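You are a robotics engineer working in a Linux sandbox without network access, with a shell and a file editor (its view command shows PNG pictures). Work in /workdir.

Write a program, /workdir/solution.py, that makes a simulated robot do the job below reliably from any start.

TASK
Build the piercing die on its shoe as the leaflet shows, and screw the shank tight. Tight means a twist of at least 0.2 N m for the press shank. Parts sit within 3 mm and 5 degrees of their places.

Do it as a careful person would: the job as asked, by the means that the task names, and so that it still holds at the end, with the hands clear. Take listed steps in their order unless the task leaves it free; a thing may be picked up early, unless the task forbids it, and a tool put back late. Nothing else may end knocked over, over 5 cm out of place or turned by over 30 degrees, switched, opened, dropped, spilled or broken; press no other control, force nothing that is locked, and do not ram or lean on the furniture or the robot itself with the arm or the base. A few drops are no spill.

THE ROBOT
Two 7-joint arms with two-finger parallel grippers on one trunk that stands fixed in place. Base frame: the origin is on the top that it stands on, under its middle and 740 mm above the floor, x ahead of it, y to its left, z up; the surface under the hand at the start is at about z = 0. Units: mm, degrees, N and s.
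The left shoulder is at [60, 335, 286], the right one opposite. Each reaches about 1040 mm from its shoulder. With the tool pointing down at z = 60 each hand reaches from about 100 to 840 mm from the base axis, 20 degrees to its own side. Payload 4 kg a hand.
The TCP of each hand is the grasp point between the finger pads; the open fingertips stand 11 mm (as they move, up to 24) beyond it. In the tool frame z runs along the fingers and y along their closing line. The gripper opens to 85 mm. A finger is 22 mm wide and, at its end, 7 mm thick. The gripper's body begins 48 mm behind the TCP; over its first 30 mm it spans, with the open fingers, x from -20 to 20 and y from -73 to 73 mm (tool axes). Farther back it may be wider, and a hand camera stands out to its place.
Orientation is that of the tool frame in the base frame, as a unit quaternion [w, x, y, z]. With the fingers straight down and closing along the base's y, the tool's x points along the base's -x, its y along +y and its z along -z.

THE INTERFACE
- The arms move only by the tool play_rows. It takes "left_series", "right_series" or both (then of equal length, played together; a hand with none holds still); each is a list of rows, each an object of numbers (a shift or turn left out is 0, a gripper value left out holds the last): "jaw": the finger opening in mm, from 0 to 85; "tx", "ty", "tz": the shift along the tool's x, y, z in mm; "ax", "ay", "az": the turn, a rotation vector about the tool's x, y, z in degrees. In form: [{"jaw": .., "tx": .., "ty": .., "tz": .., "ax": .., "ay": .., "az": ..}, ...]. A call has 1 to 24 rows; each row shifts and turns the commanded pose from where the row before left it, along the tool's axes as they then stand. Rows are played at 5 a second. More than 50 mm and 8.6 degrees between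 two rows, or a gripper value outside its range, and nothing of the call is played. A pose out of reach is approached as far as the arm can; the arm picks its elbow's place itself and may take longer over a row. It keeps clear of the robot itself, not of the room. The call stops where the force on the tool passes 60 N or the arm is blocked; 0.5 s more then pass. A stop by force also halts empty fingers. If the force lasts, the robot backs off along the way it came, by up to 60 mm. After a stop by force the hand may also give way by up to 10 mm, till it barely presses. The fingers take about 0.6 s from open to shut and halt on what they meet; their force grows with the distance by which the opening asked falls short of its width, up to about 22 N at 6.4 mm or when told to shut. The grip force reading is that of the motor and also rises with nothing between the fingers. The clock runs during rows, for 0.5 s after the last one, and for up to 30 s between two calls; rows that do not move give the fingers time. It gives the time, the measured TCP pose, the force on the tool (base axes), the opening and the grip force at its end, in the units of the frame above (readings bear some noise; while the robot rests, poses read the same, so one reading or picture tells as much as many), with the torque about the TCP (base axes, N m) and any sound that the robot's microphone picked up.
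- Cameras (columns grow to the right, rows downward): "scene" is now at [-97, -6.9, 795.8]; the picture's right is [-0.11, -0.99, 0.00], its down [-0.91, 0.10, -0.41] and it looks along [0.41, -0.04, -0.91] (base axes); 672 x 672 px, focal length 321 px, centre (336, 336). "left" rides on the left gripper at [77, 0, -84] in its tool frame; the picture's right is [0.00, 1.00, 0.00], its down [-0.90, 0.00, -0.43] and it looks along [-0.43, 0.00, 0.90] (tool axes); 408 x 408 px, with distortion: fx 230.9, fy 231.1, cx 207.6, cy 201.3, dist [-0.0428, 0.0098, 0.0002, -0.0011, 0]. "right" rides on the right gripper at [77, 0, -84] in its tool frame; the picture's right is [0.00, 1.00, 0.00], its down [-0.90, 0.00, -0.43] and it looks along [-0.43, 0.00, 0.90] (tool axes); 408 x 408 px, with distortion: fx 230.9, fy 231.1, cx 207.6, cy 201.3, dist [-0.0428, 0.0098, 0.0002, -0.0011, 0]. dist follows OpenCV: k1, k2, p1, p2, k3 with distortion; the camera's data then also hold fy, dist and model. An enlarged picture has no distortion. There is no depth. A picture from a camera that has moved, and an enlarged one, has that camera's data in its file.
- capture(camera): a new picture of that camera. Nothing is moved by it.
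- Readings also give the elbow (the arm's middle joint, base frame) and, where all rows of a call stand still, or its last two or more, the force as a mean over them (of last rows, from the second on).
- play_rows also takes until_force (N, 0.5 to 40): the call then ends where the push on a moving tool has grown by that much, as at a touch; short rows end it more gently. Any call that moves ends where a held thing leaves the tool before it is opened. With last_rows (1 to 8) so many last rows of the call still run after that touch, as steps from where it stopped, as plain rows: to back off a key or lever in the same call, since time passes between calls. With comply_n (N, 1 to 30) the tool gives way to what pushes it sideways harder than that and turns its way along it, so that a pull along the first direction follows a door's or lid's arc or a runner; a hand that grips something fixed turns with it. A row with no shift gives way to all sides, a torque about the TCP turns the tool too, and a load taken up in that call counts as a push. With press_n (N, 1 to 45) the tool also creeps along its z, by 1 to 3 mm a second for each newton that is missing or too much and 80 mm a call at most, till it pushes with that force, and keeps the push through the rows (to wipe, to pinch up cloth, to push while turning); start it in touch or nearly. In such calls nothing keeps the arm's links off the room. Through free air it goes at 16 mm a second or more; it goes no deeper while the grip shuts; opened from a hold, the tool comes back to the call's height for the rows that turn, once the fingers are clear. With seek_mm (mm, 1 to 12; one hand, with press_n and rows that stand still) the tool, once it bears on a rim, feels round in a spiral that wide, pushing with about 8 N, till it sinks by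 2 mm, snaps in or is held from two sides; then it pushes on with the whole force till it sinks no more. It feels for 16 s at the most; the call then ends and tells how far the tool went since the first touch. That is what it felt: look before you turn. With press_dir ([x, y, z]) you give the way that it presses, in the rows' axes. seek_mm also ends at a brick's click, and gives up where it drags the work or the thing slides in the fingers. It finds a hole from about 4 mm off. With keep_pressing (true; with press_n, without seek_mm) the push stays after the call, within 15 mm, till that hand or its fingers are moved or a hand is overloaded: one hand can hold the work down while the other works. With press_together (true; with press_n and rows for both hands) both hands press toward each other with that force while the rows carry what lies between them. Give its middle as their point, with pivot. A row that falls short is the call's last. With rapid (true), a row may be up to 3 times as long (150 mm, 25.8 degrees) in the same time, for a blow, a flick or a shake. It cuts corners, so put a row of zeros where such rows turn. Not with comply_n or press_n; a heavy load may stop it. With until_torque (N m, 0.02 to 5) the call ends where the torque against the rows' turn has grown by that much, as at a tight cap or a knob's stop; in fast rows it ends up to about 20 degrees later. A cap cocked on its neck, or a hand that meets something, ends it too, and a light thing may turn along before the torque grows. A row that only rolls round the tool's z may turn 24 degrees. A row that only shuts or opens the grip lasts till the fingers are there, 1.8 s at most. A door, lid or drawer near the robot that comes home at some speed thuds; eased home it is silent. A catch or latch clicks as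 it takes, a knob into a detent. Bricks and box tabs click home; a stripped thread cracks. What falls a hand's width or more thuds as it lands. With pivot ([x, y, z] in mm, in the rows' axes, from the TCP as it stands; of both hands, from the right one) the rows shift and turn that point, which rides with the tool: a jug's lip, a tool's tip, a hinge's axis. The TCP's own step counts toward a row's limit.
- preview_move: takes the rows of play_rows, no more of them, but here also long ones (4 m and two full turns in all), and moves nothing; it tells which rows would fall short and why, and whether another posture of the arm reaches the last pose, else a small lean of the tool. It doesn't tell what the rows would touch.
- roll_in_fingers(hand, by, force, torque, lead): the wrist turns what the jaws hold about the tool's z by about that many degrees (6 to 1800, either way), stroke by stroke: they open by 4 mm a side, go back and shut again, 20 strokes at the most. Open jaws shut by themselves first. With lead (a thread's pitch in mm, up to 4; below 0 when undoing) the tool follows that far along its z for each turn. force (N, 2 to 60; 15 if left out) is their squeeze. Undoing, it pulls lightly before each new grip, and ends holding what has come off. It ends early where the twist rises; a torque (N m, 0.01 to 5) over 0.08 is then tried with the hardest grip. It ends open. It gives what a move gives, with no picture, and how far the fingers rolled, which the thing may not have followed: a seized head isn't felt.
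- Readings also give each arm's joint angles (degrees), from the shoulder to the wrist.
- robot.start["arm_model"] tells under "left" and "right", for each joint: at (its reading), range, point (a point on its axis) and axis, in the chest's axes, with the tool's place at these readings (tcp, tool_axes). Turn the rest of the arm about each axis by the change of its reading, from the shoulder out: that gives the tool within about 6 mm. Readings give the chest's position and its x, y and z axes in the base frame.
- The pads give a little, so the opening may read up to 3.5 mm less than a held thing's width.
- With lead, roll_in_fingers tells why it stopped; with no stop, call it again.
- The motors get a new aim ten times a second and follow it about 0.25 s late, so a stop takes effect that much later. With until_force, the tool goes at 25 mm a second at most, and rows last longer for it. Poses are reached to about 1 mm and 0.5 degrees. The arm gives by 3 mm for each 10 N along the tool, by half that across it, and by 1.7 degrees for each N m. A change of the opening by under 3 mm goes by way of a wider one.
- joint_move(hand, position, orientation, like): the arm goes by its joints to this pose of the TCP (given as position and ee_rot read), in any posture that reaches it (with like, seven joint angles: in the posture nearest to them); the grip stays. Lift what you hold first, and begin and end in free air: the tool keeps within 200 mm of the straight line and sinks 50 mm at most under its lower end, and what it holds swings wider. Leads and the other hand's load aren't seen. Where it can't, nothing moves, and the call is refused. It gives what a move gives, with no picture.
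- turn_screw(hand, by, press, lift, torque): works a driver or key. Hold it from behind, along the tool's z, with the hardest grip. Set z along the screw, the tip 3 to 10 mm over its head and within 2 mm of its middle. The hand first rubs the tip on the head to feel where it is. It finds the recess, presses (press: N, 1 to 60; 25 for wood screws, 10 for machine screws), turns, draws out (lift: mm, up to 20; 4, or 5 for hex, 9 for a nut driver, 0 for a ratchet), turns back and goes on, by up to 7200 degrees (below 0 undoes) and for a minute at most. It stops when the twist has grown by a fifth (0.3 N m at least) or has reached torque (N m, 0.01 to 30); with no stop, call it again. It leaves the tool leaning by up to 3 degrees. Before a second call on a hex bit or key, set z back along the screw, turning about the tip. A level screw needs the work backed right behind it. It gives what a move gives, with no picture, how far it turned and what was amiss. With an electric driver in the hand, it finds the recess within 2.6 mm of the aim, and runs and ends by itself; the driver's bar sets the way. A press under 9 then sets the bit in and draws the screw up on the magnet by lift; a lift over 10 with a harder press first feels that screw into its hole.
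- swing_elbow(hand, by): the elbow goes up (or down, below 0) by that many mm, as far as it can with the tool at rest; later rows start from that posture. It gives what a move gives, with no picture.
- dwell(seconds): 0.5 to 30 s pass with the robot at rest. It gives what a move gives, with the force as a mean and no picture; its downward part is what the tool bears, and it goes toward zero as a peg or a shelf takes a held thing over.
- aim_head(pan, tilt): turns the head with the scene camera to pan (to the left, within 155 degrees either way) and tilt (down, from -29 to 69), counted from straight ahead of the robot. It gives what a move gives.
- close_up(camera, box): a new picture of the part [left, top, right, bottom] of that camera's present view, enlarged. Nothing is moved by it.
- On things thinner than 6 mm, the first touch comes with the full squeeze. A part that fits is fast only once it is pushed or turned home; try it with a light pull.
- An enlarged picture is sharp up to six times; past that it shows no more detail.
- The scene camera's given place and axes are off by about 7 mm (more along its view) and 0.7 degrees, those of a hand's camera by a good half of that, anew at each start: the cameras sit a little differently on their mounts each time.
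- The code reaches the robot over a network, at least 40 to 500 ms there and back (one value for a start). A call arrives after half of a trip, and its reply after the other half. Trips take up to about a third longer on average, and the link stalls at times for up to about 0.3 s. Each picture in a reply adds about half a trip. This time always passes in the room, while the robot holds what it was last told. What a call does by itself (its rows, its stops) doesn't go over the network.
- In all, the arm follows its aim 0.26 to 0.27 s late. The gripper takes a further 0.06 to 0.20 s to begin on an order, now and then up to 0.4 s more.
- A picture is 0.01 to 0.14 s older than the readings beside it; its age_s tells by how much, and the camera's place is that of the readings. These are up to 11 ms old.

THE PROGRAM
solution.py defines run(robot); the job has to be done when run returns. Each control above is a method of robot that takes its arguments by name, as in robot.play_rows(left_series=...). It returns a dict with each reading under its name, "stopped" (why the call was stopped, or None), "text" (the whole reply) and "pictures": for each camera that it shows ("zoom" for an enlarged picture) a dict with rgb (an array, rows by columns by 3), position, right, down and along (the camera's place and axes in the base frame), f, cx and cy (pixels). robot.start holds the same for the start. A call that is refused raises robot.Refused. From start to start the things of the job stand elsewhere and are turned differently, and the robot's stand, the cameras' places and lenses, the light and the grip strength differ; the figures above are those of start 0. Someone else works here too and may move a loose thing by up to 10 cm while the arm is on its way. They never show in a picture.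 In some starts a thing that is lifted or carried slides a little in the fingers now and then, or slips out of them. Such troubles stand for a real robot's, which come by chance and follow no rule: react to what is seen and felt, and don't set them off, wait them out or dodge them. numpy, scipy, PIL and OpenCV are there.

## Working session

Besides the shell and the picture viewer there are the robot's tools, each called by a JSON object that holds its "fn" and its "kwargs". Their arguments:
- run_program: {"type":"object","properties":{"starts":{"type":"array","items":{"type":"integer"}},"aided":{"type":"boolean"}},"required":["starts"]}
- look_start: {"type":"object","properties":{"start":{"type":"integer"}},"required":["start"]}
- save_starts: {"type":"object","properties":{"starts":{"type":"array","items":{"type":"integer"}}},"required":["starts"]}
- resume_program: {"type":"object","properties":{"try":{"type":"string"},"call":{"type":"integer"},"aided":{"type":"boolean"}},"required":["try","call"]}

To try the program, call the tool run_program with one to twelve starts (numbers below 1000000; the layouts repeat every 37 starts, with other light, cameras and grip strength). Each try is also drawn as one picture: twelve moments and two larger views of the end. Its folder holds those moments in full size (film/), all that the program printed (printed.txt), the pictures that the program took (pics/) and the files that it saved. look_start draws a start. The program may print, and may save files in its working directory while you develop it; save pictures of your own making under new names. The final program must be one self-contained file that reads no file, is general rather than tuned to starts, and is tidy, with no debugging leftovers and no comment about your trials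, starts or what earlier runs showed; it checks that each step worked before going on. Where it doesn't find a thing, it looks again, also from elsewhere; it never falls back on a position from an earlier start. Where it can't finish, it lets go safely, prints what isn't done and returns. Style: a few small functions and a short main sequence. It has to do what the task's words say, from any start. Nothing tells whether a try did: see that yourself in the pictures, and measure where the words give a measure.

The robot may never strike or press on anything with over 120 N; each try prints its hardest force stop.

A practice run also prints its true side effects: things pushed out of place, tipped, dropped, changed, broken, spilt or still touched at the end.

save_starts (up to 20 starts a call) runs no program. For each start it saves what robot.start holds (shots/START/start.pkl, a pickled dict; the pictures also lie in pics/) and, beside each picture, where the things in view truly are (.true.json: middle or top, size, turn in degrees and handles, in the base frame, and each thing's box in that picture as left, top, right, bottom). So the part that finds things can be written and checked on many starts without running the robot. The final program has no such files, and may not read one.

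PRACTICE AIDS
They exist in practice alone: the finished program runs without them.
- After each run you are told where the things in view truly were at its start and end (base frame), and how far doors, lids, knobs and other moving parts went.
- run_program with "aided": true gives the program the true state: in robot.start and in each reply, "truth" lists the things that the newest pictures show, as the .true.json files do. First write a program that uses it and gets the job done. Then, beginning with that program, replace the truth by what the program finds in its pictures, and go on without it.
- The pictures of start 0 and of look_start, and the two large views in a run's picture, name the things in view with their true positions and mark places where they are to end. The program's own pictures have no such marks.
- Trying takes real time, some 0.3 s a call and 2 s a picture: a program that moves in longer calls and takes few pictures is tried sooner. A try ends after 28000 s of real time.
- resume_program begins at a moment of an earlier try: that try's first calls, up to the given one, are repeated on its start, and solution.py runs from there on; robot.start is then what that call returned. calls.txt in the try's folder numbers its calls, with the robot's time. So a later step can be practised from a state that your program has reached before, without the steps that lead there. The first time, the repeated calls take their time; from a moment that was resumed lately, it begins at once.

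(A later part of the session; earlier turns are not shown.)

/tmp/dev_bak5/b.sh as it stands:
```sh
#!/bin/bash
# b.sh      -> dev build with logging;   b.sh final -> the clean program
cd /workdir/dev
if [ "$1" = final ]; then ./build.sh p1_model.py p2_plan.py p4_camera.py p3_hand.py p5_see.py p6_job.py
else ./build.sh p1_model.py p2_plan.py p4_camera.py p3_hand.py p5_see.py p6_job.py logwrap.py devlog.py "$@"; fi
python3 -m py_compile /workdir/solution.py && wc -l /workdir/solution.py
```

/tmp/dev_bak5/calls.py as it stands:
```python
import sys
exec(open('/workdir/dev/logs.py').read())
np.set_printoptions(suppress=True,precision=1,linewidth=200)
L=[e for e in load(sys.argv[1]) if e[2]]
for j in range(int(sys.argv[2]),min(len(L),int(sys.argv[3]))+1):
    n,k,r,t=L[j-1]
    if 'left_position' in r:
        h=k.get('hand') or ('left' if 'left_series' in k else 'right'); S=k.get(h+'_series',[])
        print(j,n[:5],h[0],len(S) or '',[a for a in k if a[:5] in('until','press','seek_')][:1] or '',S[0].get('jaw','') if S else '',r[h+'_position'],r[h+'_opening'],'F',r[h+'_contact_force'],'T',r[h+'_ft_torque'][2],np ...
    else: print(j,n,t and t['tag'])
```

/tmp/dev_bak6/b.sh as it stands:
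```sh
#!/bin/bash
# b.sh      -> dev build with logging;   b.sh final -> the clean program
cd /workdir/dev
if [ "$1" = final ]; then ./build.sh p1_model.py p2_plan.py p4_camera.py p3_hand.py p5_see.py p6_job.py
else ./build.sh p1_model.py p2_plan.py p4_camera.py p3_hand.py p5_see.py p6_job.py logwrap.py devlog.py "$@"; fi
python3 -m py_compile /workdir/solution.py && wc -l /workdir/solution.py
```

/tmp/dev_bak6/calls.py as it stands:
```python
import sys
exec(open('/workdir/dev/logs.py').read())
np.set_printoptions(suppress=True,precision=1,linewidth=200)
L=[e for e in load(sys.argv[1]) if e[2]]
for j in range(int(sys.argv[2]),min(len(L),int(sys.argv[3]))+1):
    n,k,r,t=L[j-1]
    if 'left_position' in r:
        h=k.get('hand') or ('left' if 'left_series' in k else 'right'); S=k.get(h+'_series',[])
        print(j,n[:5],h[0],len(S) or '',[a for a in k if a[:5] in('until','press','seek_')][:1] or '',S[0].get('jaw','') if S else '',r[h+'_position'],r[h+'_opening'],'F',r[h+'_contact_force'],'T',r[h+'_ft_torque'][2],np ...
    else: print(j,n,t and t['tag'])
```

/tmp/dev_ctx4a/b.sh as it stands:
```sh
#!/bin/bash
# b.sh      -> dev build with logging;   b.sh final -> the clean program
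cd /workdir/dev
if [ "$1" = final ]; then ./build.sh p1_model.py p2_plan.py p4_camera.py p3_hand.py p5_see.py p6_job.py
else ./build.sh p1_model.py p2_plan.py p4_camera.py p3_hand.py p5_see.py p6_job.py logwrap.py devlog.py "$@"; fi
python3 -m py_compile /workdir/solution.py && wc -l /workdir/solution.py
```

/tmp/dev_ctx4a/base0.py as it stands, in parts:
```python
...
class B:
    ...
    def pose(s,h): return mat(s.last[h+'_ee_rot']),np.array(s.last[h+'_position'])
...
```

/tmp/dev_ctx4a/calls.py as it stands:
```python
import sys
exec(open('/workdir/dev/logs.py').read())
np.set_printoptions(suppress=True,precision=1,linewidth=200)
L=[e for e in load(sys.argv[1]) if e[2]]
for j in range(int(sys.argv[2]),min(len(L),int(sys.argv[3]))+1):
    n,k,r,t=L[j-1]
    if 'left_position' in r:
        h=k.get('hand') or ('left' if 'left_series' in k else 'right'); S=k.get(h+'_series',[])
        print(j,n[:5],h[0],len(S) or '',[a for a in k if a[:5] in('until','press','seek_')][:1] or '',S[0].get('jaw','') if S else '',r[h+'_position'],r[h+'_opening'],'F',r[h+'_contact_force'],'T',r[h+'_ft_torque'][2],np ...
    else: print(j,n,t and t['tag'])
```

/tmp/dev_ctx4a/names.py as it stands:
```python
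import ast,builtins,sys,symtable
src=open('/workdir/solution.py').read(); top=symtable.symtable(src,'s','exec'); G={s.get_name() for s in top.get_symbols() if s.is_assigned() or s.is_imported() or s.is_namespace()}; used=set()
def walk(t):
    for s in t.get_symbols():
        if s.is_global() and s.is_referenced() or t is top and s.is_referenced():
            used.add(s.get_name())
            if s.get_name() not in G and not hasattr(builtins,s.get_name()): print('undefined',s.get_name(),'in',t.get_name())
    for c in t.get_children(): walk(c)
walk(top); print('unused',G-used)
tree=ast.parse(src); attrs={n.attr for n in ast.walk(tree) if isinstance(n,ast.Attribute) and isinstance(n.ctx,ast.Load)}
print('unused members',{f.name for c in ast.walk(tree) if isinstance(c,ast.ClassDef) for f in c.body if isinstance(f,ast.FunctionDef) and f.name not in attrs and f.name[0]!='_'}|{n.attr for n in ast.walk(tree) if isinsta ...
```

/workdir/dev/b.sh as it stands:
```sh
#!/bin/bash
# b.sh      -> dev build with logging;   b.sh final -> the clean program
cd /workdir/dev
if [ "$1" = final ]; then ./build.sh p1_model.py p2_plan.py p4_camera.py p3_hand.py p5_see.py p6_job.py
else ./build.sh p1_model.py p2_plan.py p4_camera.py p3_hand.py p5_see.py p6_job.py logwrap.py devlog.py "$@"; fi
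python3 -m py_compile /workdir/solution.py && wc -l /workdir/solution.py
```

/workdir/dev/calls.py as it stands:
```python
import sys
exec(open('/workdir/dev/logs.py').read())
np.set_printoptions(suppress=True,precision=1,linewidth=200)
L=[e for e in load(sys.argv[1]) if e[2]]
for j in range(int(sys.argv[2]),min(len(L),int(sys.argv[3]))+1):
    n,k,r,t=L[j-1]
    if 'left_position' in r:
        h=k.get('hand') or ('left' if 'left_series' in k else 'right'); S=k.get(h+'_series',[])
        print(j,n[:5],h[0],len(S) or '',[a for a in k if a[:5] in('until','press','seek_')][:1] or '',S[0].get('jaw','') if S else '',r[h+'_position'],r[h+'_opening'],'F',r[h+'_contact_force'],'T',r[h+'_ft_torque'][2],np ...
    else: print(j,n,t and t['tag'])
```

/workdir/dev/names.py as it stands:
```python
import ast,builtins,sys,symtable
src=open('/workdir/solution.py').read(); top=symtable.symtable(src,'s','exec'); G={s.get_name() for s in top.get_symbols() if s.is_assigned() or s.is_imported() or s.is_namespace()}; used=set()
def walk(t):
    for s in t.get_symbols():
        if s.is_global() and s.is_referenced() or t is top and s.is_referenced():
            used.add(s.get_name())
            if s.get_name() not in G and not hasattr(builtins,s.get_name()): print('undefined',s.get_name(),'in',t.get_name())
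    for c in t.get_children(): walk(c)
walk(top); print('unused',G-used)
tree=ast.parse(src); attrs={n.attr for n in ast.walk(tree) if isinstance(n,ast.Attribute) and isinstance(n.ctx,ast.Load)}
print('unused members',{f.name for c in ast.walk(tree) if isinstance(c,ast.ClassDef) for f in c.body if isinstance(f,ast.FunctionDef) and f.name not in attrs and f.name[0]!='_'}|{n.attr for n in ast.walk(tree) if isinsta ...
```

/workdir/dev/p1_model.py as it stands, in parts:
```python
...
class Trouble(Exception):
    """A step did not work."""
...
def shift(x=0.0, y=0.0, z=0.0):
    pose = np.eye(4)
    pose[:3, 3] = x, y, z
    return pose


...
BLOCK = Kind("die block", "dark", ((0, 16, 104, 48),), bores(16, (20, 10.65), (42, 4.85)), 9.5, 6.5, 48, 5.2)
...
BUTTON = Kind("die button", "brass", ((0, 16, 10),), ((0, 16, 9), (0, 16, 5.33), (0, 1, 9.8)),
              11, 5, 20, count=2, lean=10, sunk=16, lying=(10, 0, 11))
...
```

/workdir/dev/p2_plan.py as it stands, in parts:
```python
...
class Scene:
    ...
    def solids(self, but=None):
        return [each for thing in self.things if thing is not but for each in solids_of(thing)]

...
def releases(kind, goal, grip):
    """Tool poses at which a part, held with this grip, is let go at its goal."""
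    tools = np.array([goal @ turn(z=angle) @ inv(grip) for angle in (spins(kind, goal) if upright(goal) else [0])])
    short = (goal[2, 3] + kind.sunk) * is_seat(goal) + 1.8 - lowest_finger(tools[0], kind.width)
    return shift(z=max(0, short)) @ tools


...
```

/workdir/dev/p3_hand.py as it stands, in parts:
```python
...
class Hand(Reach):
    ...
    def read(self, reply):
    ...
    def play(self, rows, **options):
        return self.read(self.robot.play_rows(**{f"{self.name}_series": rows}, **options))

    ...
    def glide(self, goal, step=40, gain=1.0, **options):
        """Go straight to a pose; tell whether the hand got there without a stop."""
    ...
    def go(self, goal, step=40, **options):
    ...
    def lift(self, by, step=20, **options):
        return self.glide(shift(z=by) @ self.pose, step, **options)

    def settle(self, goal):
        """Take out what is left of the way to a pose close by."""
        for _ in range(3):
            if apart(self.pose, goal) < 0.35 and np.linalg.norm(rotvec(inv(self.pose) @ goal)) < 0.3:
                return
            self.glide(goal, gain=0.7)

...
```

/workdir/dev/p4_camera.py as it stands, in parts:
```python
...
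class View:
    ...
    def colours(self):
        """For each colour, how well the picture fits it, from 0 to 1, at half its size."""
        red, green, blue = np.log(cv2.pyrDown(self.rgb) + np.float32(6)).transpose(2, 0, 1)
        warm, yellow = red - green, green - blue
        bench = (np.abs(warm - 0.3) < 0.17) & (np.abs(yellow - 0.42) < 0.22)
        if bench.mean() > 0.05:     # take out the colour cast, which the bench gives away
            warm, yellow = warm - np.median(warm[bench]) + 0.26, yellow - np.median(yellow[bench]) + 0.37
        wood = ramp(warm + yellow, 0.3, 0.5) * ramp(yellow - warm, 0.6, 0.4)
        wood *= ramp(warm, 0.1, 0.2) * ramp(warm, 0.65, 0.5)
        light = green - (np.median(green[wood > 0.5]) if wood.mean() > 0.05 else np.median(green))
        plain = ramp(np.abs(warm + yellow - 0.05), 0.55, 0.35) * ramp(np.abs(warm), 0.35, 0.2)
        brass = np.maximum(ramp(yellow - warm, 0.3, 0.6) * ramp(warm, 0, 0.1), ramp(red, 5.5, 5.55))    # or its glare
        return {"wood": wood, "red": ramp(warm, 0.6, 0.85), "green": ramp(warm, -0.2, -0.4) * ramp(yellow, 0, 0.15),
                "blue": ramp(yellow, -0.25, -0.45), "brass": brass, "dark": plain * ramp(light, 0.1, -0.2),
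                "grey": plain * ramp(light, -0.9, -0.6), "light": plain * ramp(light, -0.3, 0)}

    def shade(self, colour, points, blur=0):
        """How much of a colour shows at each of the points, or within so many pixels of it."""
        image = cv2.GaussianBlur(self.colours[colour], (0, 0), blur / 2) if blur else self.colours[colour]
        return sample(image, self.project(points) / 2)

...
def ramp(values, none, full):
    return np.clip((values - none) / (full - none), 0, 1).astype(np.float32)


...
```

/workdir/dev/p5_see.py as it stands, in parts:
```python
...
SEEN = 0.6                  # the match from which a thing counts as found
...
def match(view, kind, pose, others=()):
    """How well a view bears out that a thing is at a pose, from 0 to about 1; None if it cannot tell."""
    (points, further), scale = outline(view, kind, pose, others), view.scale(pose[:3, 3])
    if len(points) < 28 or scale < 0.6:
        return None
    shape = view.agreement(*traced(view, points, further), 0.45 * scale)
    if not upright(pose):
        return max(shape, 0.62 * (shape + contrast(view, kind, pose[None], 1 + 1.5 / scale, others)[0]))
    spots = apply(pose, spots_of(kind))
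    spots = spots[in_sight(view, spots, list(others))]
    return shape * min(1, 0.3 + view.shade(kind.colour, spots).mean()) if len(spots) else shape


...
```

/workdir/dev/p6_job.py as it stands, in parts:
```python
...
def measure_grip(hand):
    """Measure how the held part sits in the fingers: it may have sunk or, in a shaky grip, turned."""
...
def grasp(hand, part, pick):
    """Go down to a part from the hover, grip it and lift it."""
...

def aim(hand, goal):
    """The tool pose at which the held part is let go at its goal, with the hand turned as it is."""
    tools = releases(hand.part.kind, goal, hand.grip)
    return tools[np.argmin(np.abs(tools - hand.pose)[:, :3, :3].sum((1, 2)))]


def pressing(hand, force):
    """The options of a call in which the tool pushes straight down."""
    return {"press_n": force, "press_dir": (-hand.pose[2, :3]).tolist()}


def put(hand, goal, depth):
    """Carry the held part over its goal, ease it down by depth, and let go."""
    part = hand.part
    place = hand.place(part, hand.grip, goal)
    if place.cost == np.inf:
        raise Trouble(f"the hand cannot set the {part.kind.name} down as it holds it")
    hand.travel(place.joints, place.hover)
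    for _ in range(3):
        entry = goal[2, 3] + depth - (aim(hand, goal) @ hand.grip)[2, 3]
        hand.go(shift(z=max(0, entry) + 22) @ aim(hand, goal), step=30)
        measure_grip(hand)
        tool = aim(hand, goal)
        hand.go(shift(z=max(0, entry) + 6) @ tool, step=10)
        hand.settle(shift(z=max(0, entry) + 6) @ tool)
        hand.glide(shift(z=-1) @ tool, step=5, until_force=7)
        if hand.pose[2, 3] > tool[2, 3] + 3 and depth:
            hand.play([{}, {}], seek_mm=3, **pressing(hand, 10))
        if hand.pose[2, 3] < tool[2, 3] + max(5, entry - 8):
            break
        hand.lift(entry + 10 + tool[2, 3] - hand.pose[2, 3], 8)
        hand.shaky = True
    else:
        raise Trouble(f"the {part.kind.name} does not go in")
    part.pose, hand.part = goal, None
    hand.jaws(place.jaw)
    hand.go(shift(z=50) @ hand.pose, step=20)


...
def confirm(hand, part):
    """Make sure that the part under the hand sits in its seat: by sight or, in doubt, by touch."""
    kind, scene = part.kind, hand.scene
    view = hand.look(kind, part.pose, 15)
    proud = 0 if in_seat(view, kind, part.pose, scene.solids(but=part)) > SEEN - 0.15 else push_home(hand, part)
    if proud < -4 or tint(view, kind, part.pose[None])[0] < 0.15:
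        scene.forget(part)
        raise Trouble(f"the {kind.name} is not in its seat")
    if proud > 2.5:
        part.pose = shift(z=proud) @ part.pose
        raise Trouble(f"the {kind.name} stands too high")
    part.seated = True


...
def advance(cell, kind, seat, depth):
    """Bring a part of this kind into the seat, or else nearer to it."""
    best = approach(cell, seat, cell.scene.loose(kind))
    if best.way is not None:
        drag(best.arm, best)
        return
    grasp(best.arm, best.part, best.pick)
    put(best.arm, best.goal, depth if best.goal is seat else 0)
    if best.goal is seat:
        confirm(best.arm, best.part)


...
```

```bash
cd /workdir; export OMP_NUM_THREADS=1; cp -r dev /tmp/dev_ctx7; cat runs/024_start46/out.txt | head -40; cat runs/024_start38/out.txt | head -50; time python3 /tmp/v2.py
```

```text
ready shoe [390.1 -90.2] yaw 90.1 [ 0.6 -0.  12.7 -0.2 -0.8  0.5] [ 0.8 -1.1 -7.6  0.  -0.  -0.1] [ 0.2 -0.1 -6.1 -0.2 -0.1 -0.2] clock 73.0
FIND die block call 45
  found; lacks [] call 53 clock 84.8
plan die block r c2 [337. 118.  24.] lean -0  call 59
plan die button r c3 [305.   4.  30.] lean -0  call 86
plan die button r c7 [212. 236.  30.] lean -10  call 115
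plan stripper bridge l c6 [291. 320.  26.] lean -20  call 145
>> Trying again: the stripper bridge is not where it was. call 153 clock 223.4
FIND stripper bridge call 154
   NEW stripper bridge [289.5 316.1   0. ] up err [-0.5 -0.9 -0. ] 0 call 162
  found; lacks [] call 162 clock 228.2
plan stripper bridge l c6 [291. 320.  26.] lean -20  call 167
>> Trying again: the stripper bridge is not where it was. call 175 clock 244.2
FIND stripper bridge call 176
   NEW stripper bridge [289.5 316.1   0. ] up err [-0.5 -0.9 -0. ] 0 call 184
  found; lacks [] call 184 clock 248.9
plan stripper bridge l c6 [291. 320.  26.] lean -20  call 189
>> Trying again: the stripper bridge is not where it was. call 197 clock 264.6
FIND stripper bridge call 198
   NEW stripper bridge [289.5 316.1   0. ] up err [-0.5 -0.9 -0. ] 0 call 206
  found; lacks [] call 206 clock 269.4
plan stripper bridge l c6 [291. 320.  26.] lean -20  call 211
>> Trying again: the stripper bridge is not where it was. call 219 clock 285.2
FIND stripper bridge call 220
   NEW stripper bridge [289.5 316.1   0. ] up err [-0.5 -0.9 -0. ] 0 call 228
  found; lacks [] call 228 clock 290.0
plan stripper bridge l c6 [291. 320.  26.] lean -20  call 233
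>> Trying again: the stripper bridge is not where it was. call 241 clock 306.0
FIND stripper bridge call 242
   NEW stripper bridge [289.5 316.1   0. ] up err [-0.5 -0.9  0. ] 0 call 250
  found; lacks [] call 250 clock 310.9
plan stripper bridge l c6 [291. 320.  26.] lean -20  call 255
>> Trying again: the stripper bridge is not where it was. call 261 clock 324.7
FIND stripper bridge call 262
   NEW stripper bridge [289.5 316.1   0. ] up err [-0.5 -0.9 -0. ] 0 call 270
  found; lacks [] call 270 clock 329.4
plan stripper bridge l c6 [291. 320.  26.] lean -20  call 275
>> Trying again: the stripper bridge is not where it was. call 283 clock 344.4
FIND stripper bridge call 284
   NEW stripper bridge [289.5 316.1   0. ] up err [-0.5 -0.9 -0. ] 0 call 292
ready shoe [390.7   9.6] yaw 90.0 [-1.   6.2  4.4  0.2  0.3  0.3] [ 3.5 -2.9  6.6 -0.4 -0.   0.2] [-1.6 -2.3  0.9  0.4 -0.  -0.2] clock 75.3
FIND die block call 47
  found; lacks [] call 55 clock 87.5
plan die block r c5 [163. 217.  25.] lean 10  call 61
plan die button r c3 [487.  57.  30.] lean -0  call 90
   pushed die button 12.1
>> Trying again: the die button stands too high. call 117 clock 186.7
   locate 12 die button m 0.89 err [-1.   4.6  1.1] call 122
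plan die button r c6 [389.  36.  67.] lean -0  call 123
   locate 8 die button m 0.66 err [-1.1  5.4  1.1] call 125
   locate 4 die button m 0.61 err [-0.9  6.5  1.1] call 131
   held m 0.5 moved [ 0.1 -0.  -0.5] tilt 0.0 err [-0.2  6.4  0.5] 30 call 135
   held m 0.49 moved [ 0.1 -0.  -0.4] tilt 0.2 err [-0.2  6.4 -0.6] 30 call 139
   stop 145 play_rows stopped in row 2 (right hand): it sank and bears again, or is held from two sides; the commanded pose is now t
   seek 145 ['the right tool went since the first touch: [-0.2, 6.7, -5.9]', 'stopped in row 2 (right hand): it sank and bears again, or is held from two sides; the commanded pose is now the measured one']
   seated m 0.5 err [  0.7  -1.4 -11. ] 26 call 148
plan die button r c3 [223.  25.  30.] lean -0  call 154
plan stripper bridge l c7 [647. 354.  24.] lean -0  call 185
   stop 209 play_rows stopped in row 2 (left hand): it sank and bears again, or is held from two sides; the commanded pose is now th
   seek 209 ['the left tool went since the first touch: [-0.4, 0.5, -8.3]', 'stopped in row 2 (left hand): it sank and bears again, or is held from two sides; the commanded pose is now the measured one']
plan guide pillar l c0 [400. 371. 130.] lean -0  call 218
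plan guide pillar l c0 [414. 413. 130.] lean -0  call 248
plan die spring l c6 [242. 136.  50.] lean -0  call 276
plan die spring l c5 [ 258. -149.   50.] lean -0  call 306
plan punch plate l c7 [ 201. -280.   25.] lean 30  call 337
plan round punch l c2 [309.  64.  65.] lean -0  call 368
plan round punch l c2 [361. 168.  65.] lean -0  call 397
   seated m 0.85 err [ 1.7  0.6 -0.5] 0 call 420
plan top plate l c5 [ 334. -249.   25.] lean 20  call 425
plan press shank l c0 [231. -94.  69.] lean -0  call 455
   stop 488 roll_in_fingers the twist at the wrist rose to the torque asked for
   seated m 0.6 err [ 1.7 -0.4  0. ] 0 call 490
>> The die is built and its shank is tight. call 490 clock 843.0
die block seat [0.58 0.69 0.7  0.7  0.73 0.73 0.74 0.75] med 0.77 tint [0.49 0.62 0.7  0.73 0.74 0.75]
die button seat [0.   0.39 0.5  0.76 0.92 0.97 0.97 0.97] med 0.98 tint [0.   0.56 0.62 0.67 0.68 0.77]
stripper bridge seat [0.73 0.76 0.77 0.79 0.8  0.81 0.83 0.86] med 0.86 tint [0.07 0.07 0.07 0.07 0.07 0.07]
guide pillar seat [0.64 0.64 0.64 0.67 0.69 0.7  0.71 0.71] med 0.76 tint [0.99 1.   1.   1.   1.   1.  ]
die spring seat [0.68 0.76 0.84 0.85 0.86 0.86 0.86 0.87] med 0.90 tint [0.35 0.39 0.44 0.45 0.45 0.46]
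punch plate seat [0.82 0.84 0.86 0.86 0.87 0.87 0.87 0.87] med 0.88 tint [0.63 0.69 0.71 0.71 0.71 0.81]
round punch seat [0.76 0.77 0.79 0.8  0.8  0.81 0.81 0.82] med 0.85 tint [0.5  0.65 0.74 0.78 0.99 0.99]
top plate seat [0.78 0.78 0.79 0.79 0.8  0.81 0.81 0.81] med 0.81 tint [0.46 0.71 0.71 0.71 0.71 0.71]
press shank seat [0.   0.02 0.45 0.45 0.47 0.5  0.5  0.51] med 0.62 tint [0.94 0.98 0.98 0.98 1.   1.  ]
[[0.5  0.06 0.44 0.07]
 [0.5  0.05 0.45 0.08]
 [0.5  0.06 0.46 0.08]
 [0.51 0.05 0.45 0.07]
 [0.51 0.05 0.44 0.08]
 [0.74 0.09 0.56 0.59]
 [0.8  0.12 0.72 0.91]
 [0.82 0.13 0.6  0.82]
 [0.84 0.09 0.74 0.82]
 [0.87 0.07 0.8  0.98]
 [1.01 0.19 0.84 0.99]]
real	0m30.235s
user	0m30.408s
sys	0m1.153s
```

```bash
cd /workdir; cat /tmp/s2.py; cat dev/vt.py; ls -la /tmp/*.txt /tmp/*.log 2>/dev/null | tail -20; python3 dev/calls.py 024_start38 100 150
```

```text
exec(open('/workdir/dev/vt.py').read())
import glob,os
K={k.name:k for k in LOOSE+(SHOE,LEAFLET)}; S={k.name:([],[]) for k in LOOSE}
for d in sorted(glob.glob('/workdir/runs/0[12][3579]_start*')):
    d=os.path.basename(d)
    if d<'015' or not os.path.exists(f'/workdir/runs/{d}/log.pkl'): continue
    L=[e for e in load(d) if e[2]]; E=[e for e in L if e[2]['pictures'] and e[3] and e[3]['tag']=='find'][:7]
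    if len(E)<7 or 'bench' not in E[0][3]: continue
    tag=E[0][3]; T={(t['name'],tuple(np.round(t['centre']))):t for e in E for t in e[2].get('truth',[])}.values()
    c=Camera(Replay([pic(e[2]) for e in E]),'scene'); c.fix=tag['fix']; w,v=c.mosaic()
    sc=Scene(); sc.things=[Thing(K[n],p,s) for n,p,s in tag['things']]; sc.bench=tag['bench']; bad=[]
    for k in LOOSE:
        rest,b=next(rests_of(sc,k)); f=search(v,k,rest,solids_of(b)[0] if b else sc.bench,sc.solids(but=b)+TRUNK); ts=[np.array(t['centre'][:2]) for t in T if t['name']==k.name]
        for t in ts: S[k.name][0].append(max([m for m,p in f if np.linalg.norm(p[:2,3]-t)<10]+[0]))
        S[k.name][1].append(max([m for m,p in f if min([np.linalg.norm(p[:2,3]-t) for t in ts]+[99])>22]+[0]))
        [sc.things.append(Thing(k,p)) for m,p in f if m+credit(sc,k,p)>SEEN and sc.lacks(k) and fits_in(k,p,sc.solids(but=b))]
    print(d,[k.name for k in LOOSE if sc.lacks(k)],flush=True)
np.set_printoptions(precision=2)
for n,(a,b) in S.items(): print(n,'true',np.sort(a)[:7],'med %.2f'%np.median(a),'false',np.sort(b)[-5:])
import time,sys
for f in ('p1_model','p2_plan','p4_camera','p5_see','truth','logs'): exec(open(f'/workdir/dev/{f}.py').read())
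np.set_printoptions(suppress=True,precision=1,linewidth=200)
class Replay:
    def __init__(s,pics): s.p=list(pics); s.start={'pictures':{'scene':s.p[0]}}
    def capture(s,camera): return {'pictures':{camera:s.p.pop(0)}}
    def close_up(s,camera,box): return {'pictures':{'zoom':s.p.pop(0)}}
def survey_views(L):
    P=[pic(r) for n,k,r,t in L if t and t['tag']=='survey' and r and r['pictures']][:7]
    return Camera(Replay(P),'scene').mosaic()
def start_truth(d):
    import json,re
    return json.load(open(f"/workdir/shots/{int(re.search(r'start(\d+)',d)[1])%37}/pics/000_scene.true.json"))['things']
def draw(view,kind,pose,im=None,col=(0,255,0),others=()):
    im=view.rgb.clip(0,255).astype(np.uint8).copy() if im is None else im
    for p in view.project(outline(view,kind,pose,others)[0]): cv2.circle(im,tuple((p*16).round().astype(int).tolist()),16,col,-1,cv2.LINE_AA,4)
    return im
class Cam:
    def __init__(s,n): s.name=n; s.fix=np.eye(4)
def tool_of(r,h):
    w,x,y,z=r[h+'_ee_rot']; p=shift(*r[h+'_position']); p[:3,:3]=Rotation.from_quat([x,y,z,w]).as_matrix(); return p
def calib(d,L):
    T=start_truth(d); ts=true_shoe(T); whole,v=survey_views(L)
    shoe=Thing(SHOE,fit(v,SHOE,ts.pose,(20,20,0,0,0,3))); cams={n:Cam(n) for n in('left','right','scene')}; views={cams['scene']:[v]}
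    for n,k,r,t in L:
        if r and 'left_position' in r: last=r
        if t and t['tag']=='shoe' and n=='close_up':
            h=k['camera']; views.setdefault(cams[h],[]).append(View(pic(r),np.eye(4),finger_solids(tool_of(last,h),last[h+'_opening'])))
    calibrate(shoe,views); return shoe,ts,cams,(0,0),v
def six(p): return np.r_[p[:3,3],rotvec(p)]
-rw-r--r-- 1 agent agent 323 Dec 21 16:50 /tmp/a.txt
-rw-r--r-- 1 agent agent 336 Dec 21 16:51 /tmp/b.txt
-rw-r--r-- 1 agent agent 931 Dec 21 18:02 /tmp/k0.txt
-rw-r--r-- 1 agent agent 975 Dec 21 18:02 /tmp/k1.txt
-rw-r--r-- 1 agent agent 431 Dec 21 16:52 /tmp/steps.txt
100 play_ r 3   [486.8, 57.9, 60.8] 18.7 F [-0.4, 0.2, 0.2] T -0.05  
101 play_ r 6   [483.9, 58.5, 185.4] 18.7 F [0.3, -0.1, -0.4] T -0.02  
102 play_ r 3   [484.2, 58.4, 185.1] 18.7 F [-0.3, -0.3, -1.4] T -0.02  
103 close_up held
104 joint r    [390.8, 28.5, 201.7] 18.7 F [0.7, -0.3, -0.6] T -0.01  
105 play_ r 4   [391.2, 28.7, 91.8] 18.7 F [-0.4, -0.2, 0.5] T -0.01  
106 close_up held
107 play_ r 2   [391.2, 29.7, 76.1] 18.7 F [-0.9, -0.2, 0.5] T 0.05  
108 play_ r 1   [390.8, 29.2, 76.3] 18.7 F [0.1, 0.4, 0.1] T -0.04  
109 play_ r 1   [390.8, 29.4, 75.7] 18.7 F [0.1, 0.3, -0.1] T -0.02  
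110 play_ r 1   [391.7, 28.3, 75.4] 18.7 F [-0.1, -0.3, 0.1] T -0.01  
111 play_ r 2 ['until_force']  [391.2, 28.0, 69.5] 18.7 F [-0.9, -0.8, 1.2] T -0.05  hand): the force on the tool changed by as much as was asked
112 play_ r 1  30.0 [391.4, 28.0, 69.5] 30.0 F [-1.5, -0.3, 0.2] T 0.0  
113 play_ r 3   [389.8, 28.4, 120.2] 30.0 F [-0.7, -0.1, 0.9] T -0.01  
114 close_up seated
115 play_ r 1  12.0 [390.0, 28.6, 120.2] 12.1 F [1.2, 0.4, -0.3] T 0.0  
116 play_ r 16 ['until_force']  [390.4, 29.9, 77.1] 12.2 F [0.3, 1.3, 1.1] T 0.03  hand): the force on the tool changed by as much as was asked
117 play_ r 2   [388.1, 30.6, 105.5] 12.1 F [-0.5, 0.0, 0.4] T -0.01  
118 play_ r 2   [387.4, 30.2, 175.1] 12.1 F [-0.1, 0.5, -0.5] T 0.0  
119 play_ r 1  38.0 [387.7, 30.6, 174.9] 38.0 F [0.7, 0.2, 0.6] T 0.0  
120 joint r    [390.7, 29.2, 189.8] 38.0 F [-0.9, -0.8, 0.2] T 0.03  
121 close_up hover
122 close_up hover
123 play_ r 1   [388.2, 36.7, 189.7] 38.0 F [0.2, 0.3, 0.1] T -0.01  
124 play_ r 2   [389.3, 34.3, 112.0] 38.0 F [-0.2, 1.2, -0.1] T 0.01  
125 close_up low
126 play_ r 1   [388.6, 38.0, 81.7] 38.0 F [0.7, 0.0, 0.2] T 0.02  
127 play_ r 3 ['until_force']  [389.7, 36.4, 67.2] 38.0 F [-0.7, 0.4, -0.5] T 0.0  
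128 play_ r 1   [389.8, 35.6, 67.3] 38.0 F [0.0, 0.1, -0.2] T 0.03  
129 play_ r 1   [388.6, 36.7, 67.5] 38.0 F [0.2, 0.1, 1.4] T 0.01  
130 play_ r 1   [389.5, 36.5, 67.4] 38.0 F [-0.2, 0.3, -0.2] T -0.05  
131 close_up last
132 play_ r 1  0.0 [389.8, 36.1, 67.9] 19.3 F [0.5, 1.4, 0.6] T -0.01  
133 play_ r 3   [388.7, 35.3, 97.8] 19.3 F [0.3, -0.4, -0.4] T -0.02  
134 play_ r 4   [388.9, 37.0, 188.9] 19.3 F [0.1, 0.8, -0.4] T 0.01  
135 close_up held
136 joint r    [391.1, 28.1, 201.8] 19.3 F [0.7, 1.0, 0.1] T 0.01  
137 play_ r 4   [387.8, 26.2, 93.8] 19.3 F [-0.2, 0.2, 0.0] T -0.04  
138 play_ r 3   [387.8, 26.0, 94.2] 19.3 F [0.2, -0.5, -0.8] T -0.06  
139 close_up held
140 play_ r 2   [391.9, 29.7, 77.1] 19.3 F [0.7, 0.7, -1.4] T 0.02  
141 play_ r 1   [391.7, 29.9, 78.8] 19.3 F [0.2, -0.5, -0.5] T 0.02  
142 play_ r 1   [391.5, 28.7, 79.5] 19.3 F [0.8, 0.1, 0.2] T 0.01  
143 play_ r 1   [391.6, 28.1, 77.5] 19.3 F [0.2, -0.4, -0.6] T -0.02  
144 play_ r 3 ['until_force']  [390.4, 29.1, 73.1] 19.3 F [0.1, 0.2, 0.5] T 0.0  hand): the force on the tool changed by as much as was asked
145 play_ r 2 ['seek_mm']  [390.0, 35.5, 66.9] 19.0 F [-0.9, -0.3, -0.2] T 0.02  ht hand): it sank and bears again, or is held from two sides
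146 play_ r 1  30.0 [390.0, 35.5, 66.9] 30.3 F [0.2, -0.5, 0.4] T -0.03  
147 play_ r 3   [390.9, 36.3, 117.8] 30.3 F [-0.4, -0.2, 0.1] T 0.01  
148 close_up seated
149 play_ r 2   [390.3, 33.4, 173.5] 30.3 F [0.1, 0.0, 0.6] T 0.03  
150 play_ r 1  38.0 [390.2, 33.5, 173.1] 37.9 F [0.0, 0.7, 0.1] T 0.0  
```

```bash
cd /workdir; python3 - <<'E'
import re
p='dev/p6_job.py'; s=open(p).read()
old=s[s.index('def aim(hand, goal):'):s.index('def pressing(')]
new='''def aim(hand, goal, depth):
    """The tool pose at which the held part is let go at its goal, with the hand turned as it is,
    and how far the part has slid in by then."""
    tools = releases(hand.part.kind, goal, hand.grip)
    tool = tools[np.argmin(np.abs(tools - hand.pose)[:, :3, :3].sum((1, 2)))]
    return tool, max(0, goal[2, 3] + depth - (tool @ hand.grip)[2, 3])


'''
s=s.replace(old,new)
old=s[s.index('        entry = goal[2, 3] + depth - (aim'):s.index('        hand.lift(entry + 10')]
new='''        tool, entry = aim(hand, goal, depth)
        hand.go(shift(z=entry + 22) @ tool, step=30)
        measure_grip(hand)
        tool, entry = aim(hand, goal, depth)
        hand.go(shift(z=entry + 6) @ tool, step=10)
        hand.settle(shift(z=entry + 6) @ tool)
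        hand.glide(shift(z=-1) @ tool, step=5, until_force=7)
        leeway = max(1.7, entry - 8) if depth else 5
        if depth and hand.pose[2, 3] > tool[2, 3] + min(3, leeway):
            hand.play([{}, {}], seek_mm=3, **pressing(hand, 10))
        if hand.pose[2, 3] < tool[2, 3] + leeway:
            break
'''
s=s.replace(old,new)
s=s.replace('''    grasp(best.arm, best.part, best.pick)
    put(''','''    grasp(best.arm, best.part, best.pick)
    if kind is BUTTON and best.part.pose[2, 3] > BLOCK.height:
        raise Trouble("the die button may have stood askew, so it goes on the bench first")
    put(''')
s=s.replace("scene.solids(but=part)) > SEEN - 0.15 else push_home","scene.solids(but=part)) > SEEN else push_home")
open(p,'w').write(s)
p='dev/p4_camera.py'; s=open(p).read()
old=s[s.index('        wood = ramp(warm + yellow, 0.3, 0.5)'):s.index('        light = green - ')]
new='''        ruddy = ramp(warm - yellow, 0.15, 0.4) * ramp(warm, 0.25, 0.45)
        wood = ramp(warm + yellow, 0.3, 0.5) * ramp(yellow - warm, 0.6, 0.4)
        wood *= ramp(warm, 0.1, 0.2) * ramp(warm, 0.65, 0.5) * (1 - ruddy)
'''
s=s.replace(old,new).replace('"red": ramp(warm, 0.6, 0.85), "green"','"red": ruddy, "green"')
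open(p,'w').write(s)
p='dev/p5_see.py'; s=open(p).read()
s=s.replace("shape * min(1, 0.3 + view.shade(kind.colour, spots).mean())","shape * min(1, 0.5 + view.shade(kind.colour, spots).mean())")
open(p,'w').write(s)
E
diff -r /tmp/dev_ctx7 dev | grep -v pyc; grep -n "REFUSED" -B3 -A3 runs/024_start42/out.txt | cut -c1-330 | head -30; export OMP_NUM_THREADS=1; python3 /tmp/v2.py
```

```text
diff -r /tmp/dev_ctx7/p4_camera.py dev/p4_camera.py
49a50
>         ruddy = ramp(warm - yellow, 0.15, 0.4) * ramp(warm, 0.25, 0.45)
51c52
<         wood *= ramp(warm, 0.1, 0.2) * ramp(warm, 0.65, 0.5)
---
>         wood *= ramp(warm, 0.1, 0.2) * ramp(warm, 0.65, 0.5) * (1 - ruddy)
55c56
<         return {"wood": wood, "red": ramp(warm, 0.6, 0.85), "green": ramp(warm, -0.2, -0.4) * ramp(yellow, 0, 0.15),
---
>         return {"wood": wood, "red": ruddy, "green": ramp(warm, -0.2, -0.4) * ramp(yellow, 0, 0.15),
diff -r /tmp/dev_ctx7/p5_see.py dev/p5_see.py
112c112
<     return shape * min(1, 0.3 + view.shade(kind.colour, spots).mean()) if len(spots) else shape
---
>     return shape * min(1, 0.5 + view.shade(kind.colour, spots).mean()) if len(spots) else shape
diff -r /tmp/dev_ctx7/p6_job.py dev/p6_job.py
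160,161c160,162
< def aim(hand, goal):
<     """The tool pose at which the held part is let go at its goal, with the hand turned as it is."""
---
> def aim(hand, goal, depth):
>     """The tool pose at which the held part is let go at its goal, with the hand turned as it is,
>     and how far the part has slid in by then."""
163c164,165
<     return tools[np.argmin(np.abs(tools - hand.pose)[:, :3, :3].sum((1, 2)))]
---
>     tool = tools[np.argmin(np.abs(tools - hand.pose)[:, :3, :3].sum((1, 2)))]
>     return tool, max(0, goal[2, 3] + depth - (tool @ hand.grip)[2, 3])
179,180c181,182
<         entry = goal[2, 3] + depth - (aim(hand, goal) @ hand.grip)[2, 3]
<         hand.go(shift(z=max(0, entry) + 22) @ aim(hand, goal), step=30)
---
>         tool, entry = aim(hand, goal, depth)
>         hand.go(shift(z=entry + 22) @ tool, step=30)
182,184c184,186
<         tool = aim(hand, goal)
<         hand.go(shift(z=max(0, entry) + 6) @ tool, step=10)
<         hand.settle(shift(z=max(0, entry) + 6) @ tool)
---
>         tool, entry = aim(hand, goal, depth)
>         hand.go(shift(z=entry + 6) @ tool, step=10)
>         hand.settle(shift(z=entry + 6) @ tool)
186c188,189
<         if hand.pose[2, 3] > tool[2, 3] + 3 and depth:
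---
>         leeway = max(1.7, entry - 8) if depth else 5
>         if depth and hand.pose[2, 3] > tool[2, 3] + min(3, leeway):
188c191
<         if hand.pose[2, 3] < tool[2, 3] + max(5, entry - 8):
---
>         if hand.pose[2, 3] < tool[2, 3] + leeway:
213c216
<     proud = 0 if in_seat(view, kind, part.pose, scene.solids(but=part)) > SEEN - 0.15 else push_home(hand, part)
---
>     proud = 0 if in_seat(view, kind, part.pose, scene.solids(but=part)) > SEEN else push_home(hand, part)
261a265,266
>     if kind is BUTTON and best.part.pose[2, 3] > BLOCK.height:
>         raise Trouble("the die button may have stood askew, so it goes on the bench first")
22-   NEW press shank [ 234.6 -281.1   14.9] lying 98 err [ 0.1 -0.4 -0.3] 92 call 455
23-  found; lacks [] call 455 clock 569.6
24-plan press shank l c7 [ 226. -215.   28.] lean 40  call 462
25:   REFUSED joint_move it found no way there; nothing moved {'hand': '', 'position': array([ 522., -168.,  295.]), 'orientation': '', 'like': array([ 57.,  27.,   6.,  93.,  35.,  17., -60.])}
26:   REFUSED joint_move it found no way there; nothing moved {'hand': '', 'position': array([ 473., -184.,  435.]), 'orientation': '', 'like': array([ 61.,  16.,   0.,  90.,  48.,  29., -67.])}
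27:   REFUSED joint_move it found no way there; nothing moved {'hand': '', 'position': array([ 582., -136.,  327.]), 'orientation': '', 'like': array([ 53.,  28.,   5.,  85.,  37.,  28., -57.])}
28:   REFUSED joint_move it found no way there; nothing moved {'hand': '', 'position': array([ 498., -160.,  329.]), 'orientation': '', 'like': array([ 51.,  22.,  -4.,  91.,  29.,  26., -55.])}
29:   REFUSED joint_move it found no way there; nothing moved {'hand': '', 'position': array([ 460., -170.,  409.]), 'orientation': '', 'like': array([ 68.,  16.,  11.,  88.,  27.,  32., -64.])}
30:   REFUSED joint_move it found no way there; nothing moved {'hand': '', 'position': array([591.,  17., 363.]), 'orientation': '', 'like': array([ 52.,  17.,  15.,  94.,  32.,  31., -61.])}
31:   REFUSED joint_move it found no way there; nothing moved {'hand': '', 'position': array([ 521., -111.,  288.]), 'orientation': '', 'like': array([ 52.,  23.,   3.,  98.,  31.,  19., -60.])}
32:   REFUSED joint_move it found no way there; nothing moved {'hand': '', 'position': array([ 336., -141.,  241.]), 'orientation': '', 'like': array([ 61.,  20.,  -7., 103.,  25.,  32., -40.])}
33->> Trying again: the left arm did not get where it was sent. call 475 clock 604.6
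34-plan press shank l c8 [280. 105.  28.] lean 40  call 494
35-   stop 530 roll_in_fingers the twist at the wrist rose to the torque asked for
die block seat [0.69 0.7  0.73 0.73 0.73 0.74 0.75 0.75] med 0.77 tint [0.49 0.62 0.7  0.73 0.74 0.75]
die button seat [0.   0.45 0.5  0.95 0.97 0.97 0.97 0.97] med 0.98 tint [0.   0.56 0.62 0.67 0.68 0.77]
stripper bridge seat [0.73 0.76 0.77 0.79 0.8  0.81 0.83 0.86] med 0.86 tint [0.99 0.99 0.99 0.99 0.99 0.99]
guide pillar seat [0.64 0.64 0.64 0.67 0.69 0.7  0.71 0.71] med 0.76 tint [0.99 1.   1.   1.   1.   1.  ]
die spring seat [0.68 0.76 0.84 0.86 0.86 0.86 0.87 0.87] med 0.90 tint [0.35 0.39 0.44 0.45 0.45 0.46]
punch plate seat [0.82 0.84 0.86 0.86 0.87 0.87 0.87 0.87] med 0.88 tint [0.63 0.69 0.71 0.71 0.71 0.81]
round punch seat [0.76 0.77 0.79 0.8  0.8  0.81 0.81 0.82] med 0.85 tint [0.5  0.65 0.74 0.78 0.99 0.99]
top plate seat [0.78 0.78 0.79 0.79 0.8  0.81 0.81 0.81] med 0.81 tint [0.46 0.71 0.71 0.71 0.71 0.71]
press shank seat [0.   0.02 0.45 0.45 0.47 0.5  0.5  0.51] med 0.62 tint [0.94 0.98 0.98 0.98 1.   1.  ]
[[0.5  0.06 0.44 0.99]
 [0.5  0.05 0.45 0.99]
 [0.5  0.06 0.46 0.99]
 [0.51 0.05 0.45 1.  ]
 [0.51 0.05 0.44 1.  ]
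 [0.74 0.09 0.56 1.  ]
 [0.8  0.12 0.72 1.  ]
 [0.82 0.13 0.6  1.  ]
 [0.84 0.09 0.74 1.  ]
 [0.87 0.07 0.8  1.  ]
 [1.01 0.19 0.84 1.  ]]
```

```bash
cd /workdir; export OMP_NUM_THREADS=1; python3 dev/calls.py 024_start42 460 500 j | cut -c1-200; (nohup python3 /tmp/s2.py > /tmp/s2_new.txt 2>&1 &)
```

```text
460 close_up hover
461 close_up hover
462 play_ l 1   [225.7, -215.3, 172.7] 43.4 F [-0.3, -1.0, -0.3] T -0.01 [ 69  26   1 117  74 -10 -63] 
463 play_ l 3   [227.6, -218.7, 71.9] 43.4 F [0.6, -0.3, -0.3] T 0.04 [ 84  42  23 120  47 -30 -41] 
464 play_ l 3   [227.3, -218.8, 71.6] 43.4 F [-0.7, 0.2, -0.1] T 0.0 [ 84  42  23 120  47 -30 -41] 
465 close_up low
466 play_ l 1   [223.2, -214.8, 55.0] 43.4 F [0.3, -0.1, -0.6] T -0.02 [ 86  45  24 122  42 -33 -38] 
467 play_ l 5 ['until_force']  [224.5, -213.4, 28.2] 43.4 F [0.1, -0.2, -0.1] T 0.01 [ 87  49  26 122  40 -38 -37] 
468 play_ l 1   [224.6, -213.2, 27.0] 43.4 F [-0.6, -0.7, 0.1] T 0.03 [ 88  50  27 122  39 -38 -36] 
469 play_ l 1   [224.1, -215.2, 27.5] 43.4 F [-0.2, -1.2, 0.1] T -0.01 [ 87  50  26 122  39 -38 -37] 
470 play_ l 1   [224.4, -215.3, 28.6] 43.4 F [0.8, 0.1, -0.1] T -0.03 [ 87  49  26 121  40 -37 -37] 
471 close_up last
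472 play_ l 1  0.0 [224.4, -215.3, 28.9] 25.0 F [1.0, -0.1, 0.9] T 0.0 [ 87  49  26 121  40 -37 -37] 
473 play_ l 4   [225.2, -215.2, 59.3] 25.0 F [0.0, 0.2, -2.1] T -0.01 [ 86  44  24 121  44 -32 -39] 
474 play_ l 5   [225.7, -214.6, 172.0] 25.0 F [0.6, 0.0, -2.2] T -0.01 [ 71  26   3 117  77 -10 -67] 
475 close_up held
476 play_ l 1   [224.9, -214.2, 178.6] 25.0 F [0.5, -0.3, -1.8] T 0.0 [ 67  26  -2 116  82  -8 -72] 
477 joint l    [389.2, -99.6, 198.5] 25.0 F [-0.3, 0.7, -1.2] T -0.01 [  66   23    1  112   56   26 -104] 
478 joint l    [400.7, 6.9, 199.6] 25.0 F [0.3, 0.7, -1.7] T 0.03 [  66   26    8  101   29   53 -133] 
479 joint l    [280.7, 104.2, 173.6] 25.0 F [-0.9, 0.5, -2.0] T -0.04 [  75   37   20   97    9   81 -150] 
480 play_ l 5   [278.5, 103.9, 49.1] 25.0 F [0.4, 0.2, -1.6] T 0.01 [  74   51   19  100    6   66 -152] 
481 close_up held
482 play_ l 2   [281.7, 104.5, 34.5] 25.0 F [0.2, 0.4, -2.2] T 0.01 [  74   52   19  101    6   63 -152] 
483 play_ l 1   [280.4, 105.1, 34.1] 25.0 F [-0.1, 0.2, -1.5] T -0.01 [  74   52   19  101    5   64 -152] 
484 play_ l 1   [279.5, 103.9, 33.2] 25.0 F [0.3, -0.1, -2.2] T 0.04 [  74   52   19  101    5   64 -152] 
485 play_ l 1   [280.8, 104.3, 34.7] 25.0 F [-0.3, 0.4, -2.3] T 0.0 [  74   52   19  101    5   63 -152] 
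486 play_ l 2 ['until_force']  [280.3, 103.9, 28.8] 25.0 F [0.5, -0.7, -0.2] T 0.01 [  74   53   19  101    5   63 -152] hand): the force on the tool changed by as much as was asked
487 play_ l 1  35.0 [280.3, 103.9, 28.8] 35.4 F [-1.3, -0.1, 0.1] T 0.0 [  74   53   19  100    5   63 -152] 
488 play_ l 3   [281.7, 103.9, 78.5] 35.4 F [0.4, 0.6, -0.1] T 0.0 [  75   47   20  100    6   69 -151] 
489 play_ l 3   [281.2, 104.2, 174.5] 35.4 F [0.2, 0.3, 0.3] T -0.02 [  76   37   22   97    8   81 -149] 
490 play_ l 1  43.0 [281.2, 103.9, 174.3] 43.1 F [0.8, 0.2, 0.4] T -0.01 [  76   37   22   97    8   82 -149] 
491 joint l    [279.8, 103.7, 172.8] 43.1 F [-0.3, -0.1, 0.1] T 0.05 [  77   37   22   98    9   81 -149] 
492 close_up hover
493 close_up hover
494 play_ l 1   [279.9, 104.9, 172.8] 43.1 F [-0.6, 0.2, -0.4] T 0.02 [  77   37   22   98    9   81 -149] 
495 play_ l 3   [279.8, 103.4, 72.0] 43.1 F [-0.2, -0.1, 0.7] T 0.02 [  75   48   19  100    7   68 -152] 
496 close_up low
497 play_ l 1   [278.5, 106.1, 55.4] 43.1 F [0.6, 0.0, -0.2] T -0.01 [  75   50   19  102    6   65 -152] 
498 play_ l 5 ['until_force']  [281.5, 105.2, 26.5] 43.1 F [-0.1, -0.2, -1.2] T 0.01 [  74   53   19  101    5   62 -152] 
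499 play_ l 1   [280.5, 104.0, 27.5] 43.1 F [-0.4, 0.6, 0.4] T 0.02 [  74   53   19  101    5   63 -152] 
500 play_ l 1   [280.0, 104.1, 27.4] 43.1 F [0.9, -0.2, 0.4] T -0.03 [  75   54   19  100    5   63 -152] 
```

```bash
cd /workdir; export OMP_NUM_THREADS=1; ls runs | tr '\n' ' '; python3 dev/names.py; dev/b.sh && python3 dev/mock.py 3 600; sleep 420; cat /tmp/s2_new.txt
```

```text
001_start0 003_start0 004_start0 005_start0 006_start0 007_start0 008_start0 009_start0 009_start1 009_start2 009_start3 010_start10 010_start11 010_start6 011_start0 011_start12 011_start2 011_start6 012_start0 012_start12 012_start2 012_start6 014_start0 014_start12 014_start14 014_start19 014_start6 014_start7 015_start37 015_start39 015_start41 015_start43 015_start44 015_start45 015_start48 015_start49 015_start50 015_start51 015_start54 015_start56 016_start37 016_start41 016_start43 016_start45 016_start49 016_start56 017_start37 017_start41 017_start43 017_start44 017_start45 017_start49 018_start39 018_start48 018_start50 018_start56 019_start47 019_start48 019_start50 019_start56 020_start20 020_start21 020_start22 020_start23 020_start24 020_start25 021_start23 022_start37 023_start51 023_start54 023_start55 023_start59 023_start60 023_start61 024_start38 024_start40 024_start42 024_start46 024_start52 024_start53 undefined _R in _truth
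undefined _R in _tag
undefined _R in lambda
undefined _R in lambda
undefined _R in lambda
undefined _R in _rev
undefined _R in lambda
undefined _R in _loc
undefined _R in _held
undefined _R in _conf
undefined _R in print
undefined _R in run
unused {'_tm'}
unused members set()
1623 /workdir/solution.py
The die is built and its shank is tight.
. 1.] 0 call 332
   locate 12 press shank m 0 err [0. 0. 0.] call 336
plan press shank l c1 [ 424. -163.   69.] lean -0  call 337
   locate 8 press shank m 0 err [0. 0. 0.] call 339
   locate 4 press shank m 0 err [0. 0. 0.] call 342
   held m 0 moved [-0.  0.  0.] tilt 0.0 err [-0. -0.  0.] 0 call 346
   held m 0 moved [0. 0. 0.] tilt 0.0 err [-0.  0.  0.] 0 call 349
   seated m 0 err [-0. -0.  1.] 0 call 354
   stop 358 roll_in_fingers the twist at the wrist rose to the torque asked for
   seated m 0 err [-0. -0. -9.] 0 call 360
>> The die is built and its shank is tight. call 360 clock 385

015_start39 []
015_start48 []
015_start50 []
015_start51 []
015_start54 []
017_start37 []
017_start41 []
017_start43 []
017_start44 []
017_start45 []
017_start49 ['guide pillar']
019_start47 []
019_start48 []
019_start50 []
019_start56 []
023_start51 []
023_start54 []
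023_start55 []
023_start59 []
023_start60 ['die spring']
023_start61 []
numpy/_core/fromnumeric.py:3860: RuntimeWarning: Mean of empty slice.
  return _methods._mean(a, axis=axis, dtype=dtype,
numpy/_core/_methods.py:144: RuntimeWarning: invalid value encountered in scalar divide
  ret = ret.dtype.type(ret / rcount)
pillar holder true [] med nan false [0.9  0.91 0.92 0.92 0.93]
shank holder true [] med nan false [0.92 0.92 0.92 0.93 0.96]
top plate true [0.83 0.84 0.85 0.86 0.87 0.87 0.88] med 0.89 false [0.39 0.39 0.4  0.4  0.41]
stripper bridge true [0.82 0.83 0.86 0.87 0.87 0.87 0.87] med 0.88 false [0.37 0.38 0.4  0.4  0.43]
punch plate true [0.75 0.79 0.87 0.88 0.88 0.88 0.88] med 0.91 false [0.32 0.32 0.32 0.54 0.55]
die block true [0.76 0.79 0.84 0.85 0.85 0.87 0.88] med 0.90 false [0.32 0.33 0.34 0.36 0.37]
die spring true [0.   0.79 0.81 0.86 0.88 0.88 0.88] med 0.90 false [0.33 0.34 0.35 0.38 0.38]
die button true [0.81 0.81 0.81 0.82 0.83 0.83 0.83] med 0.88 false [0 0 0 0 0]
guide pillar true [0.4  0.49 0.64 0.64 0.65 0.66 0.67] med 0.70 false [0.3  0.31 0.31 0.31 0.32]
press shank true [0.58 0.6  0.61 0.61 0.62 0.63 0.64] med 0.67 false [0.31 0.31 0.32 0.34 0.35]
round punch true [0.7  0.72 0.72 0.73 0.74 0.74 0.75] med 0.80 false [0.33 0.34 0.35 0.35 0.35]
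```

```bash
cd /workdir; dev/b.sh
```

```text
1623 /workdir/solution.py
```

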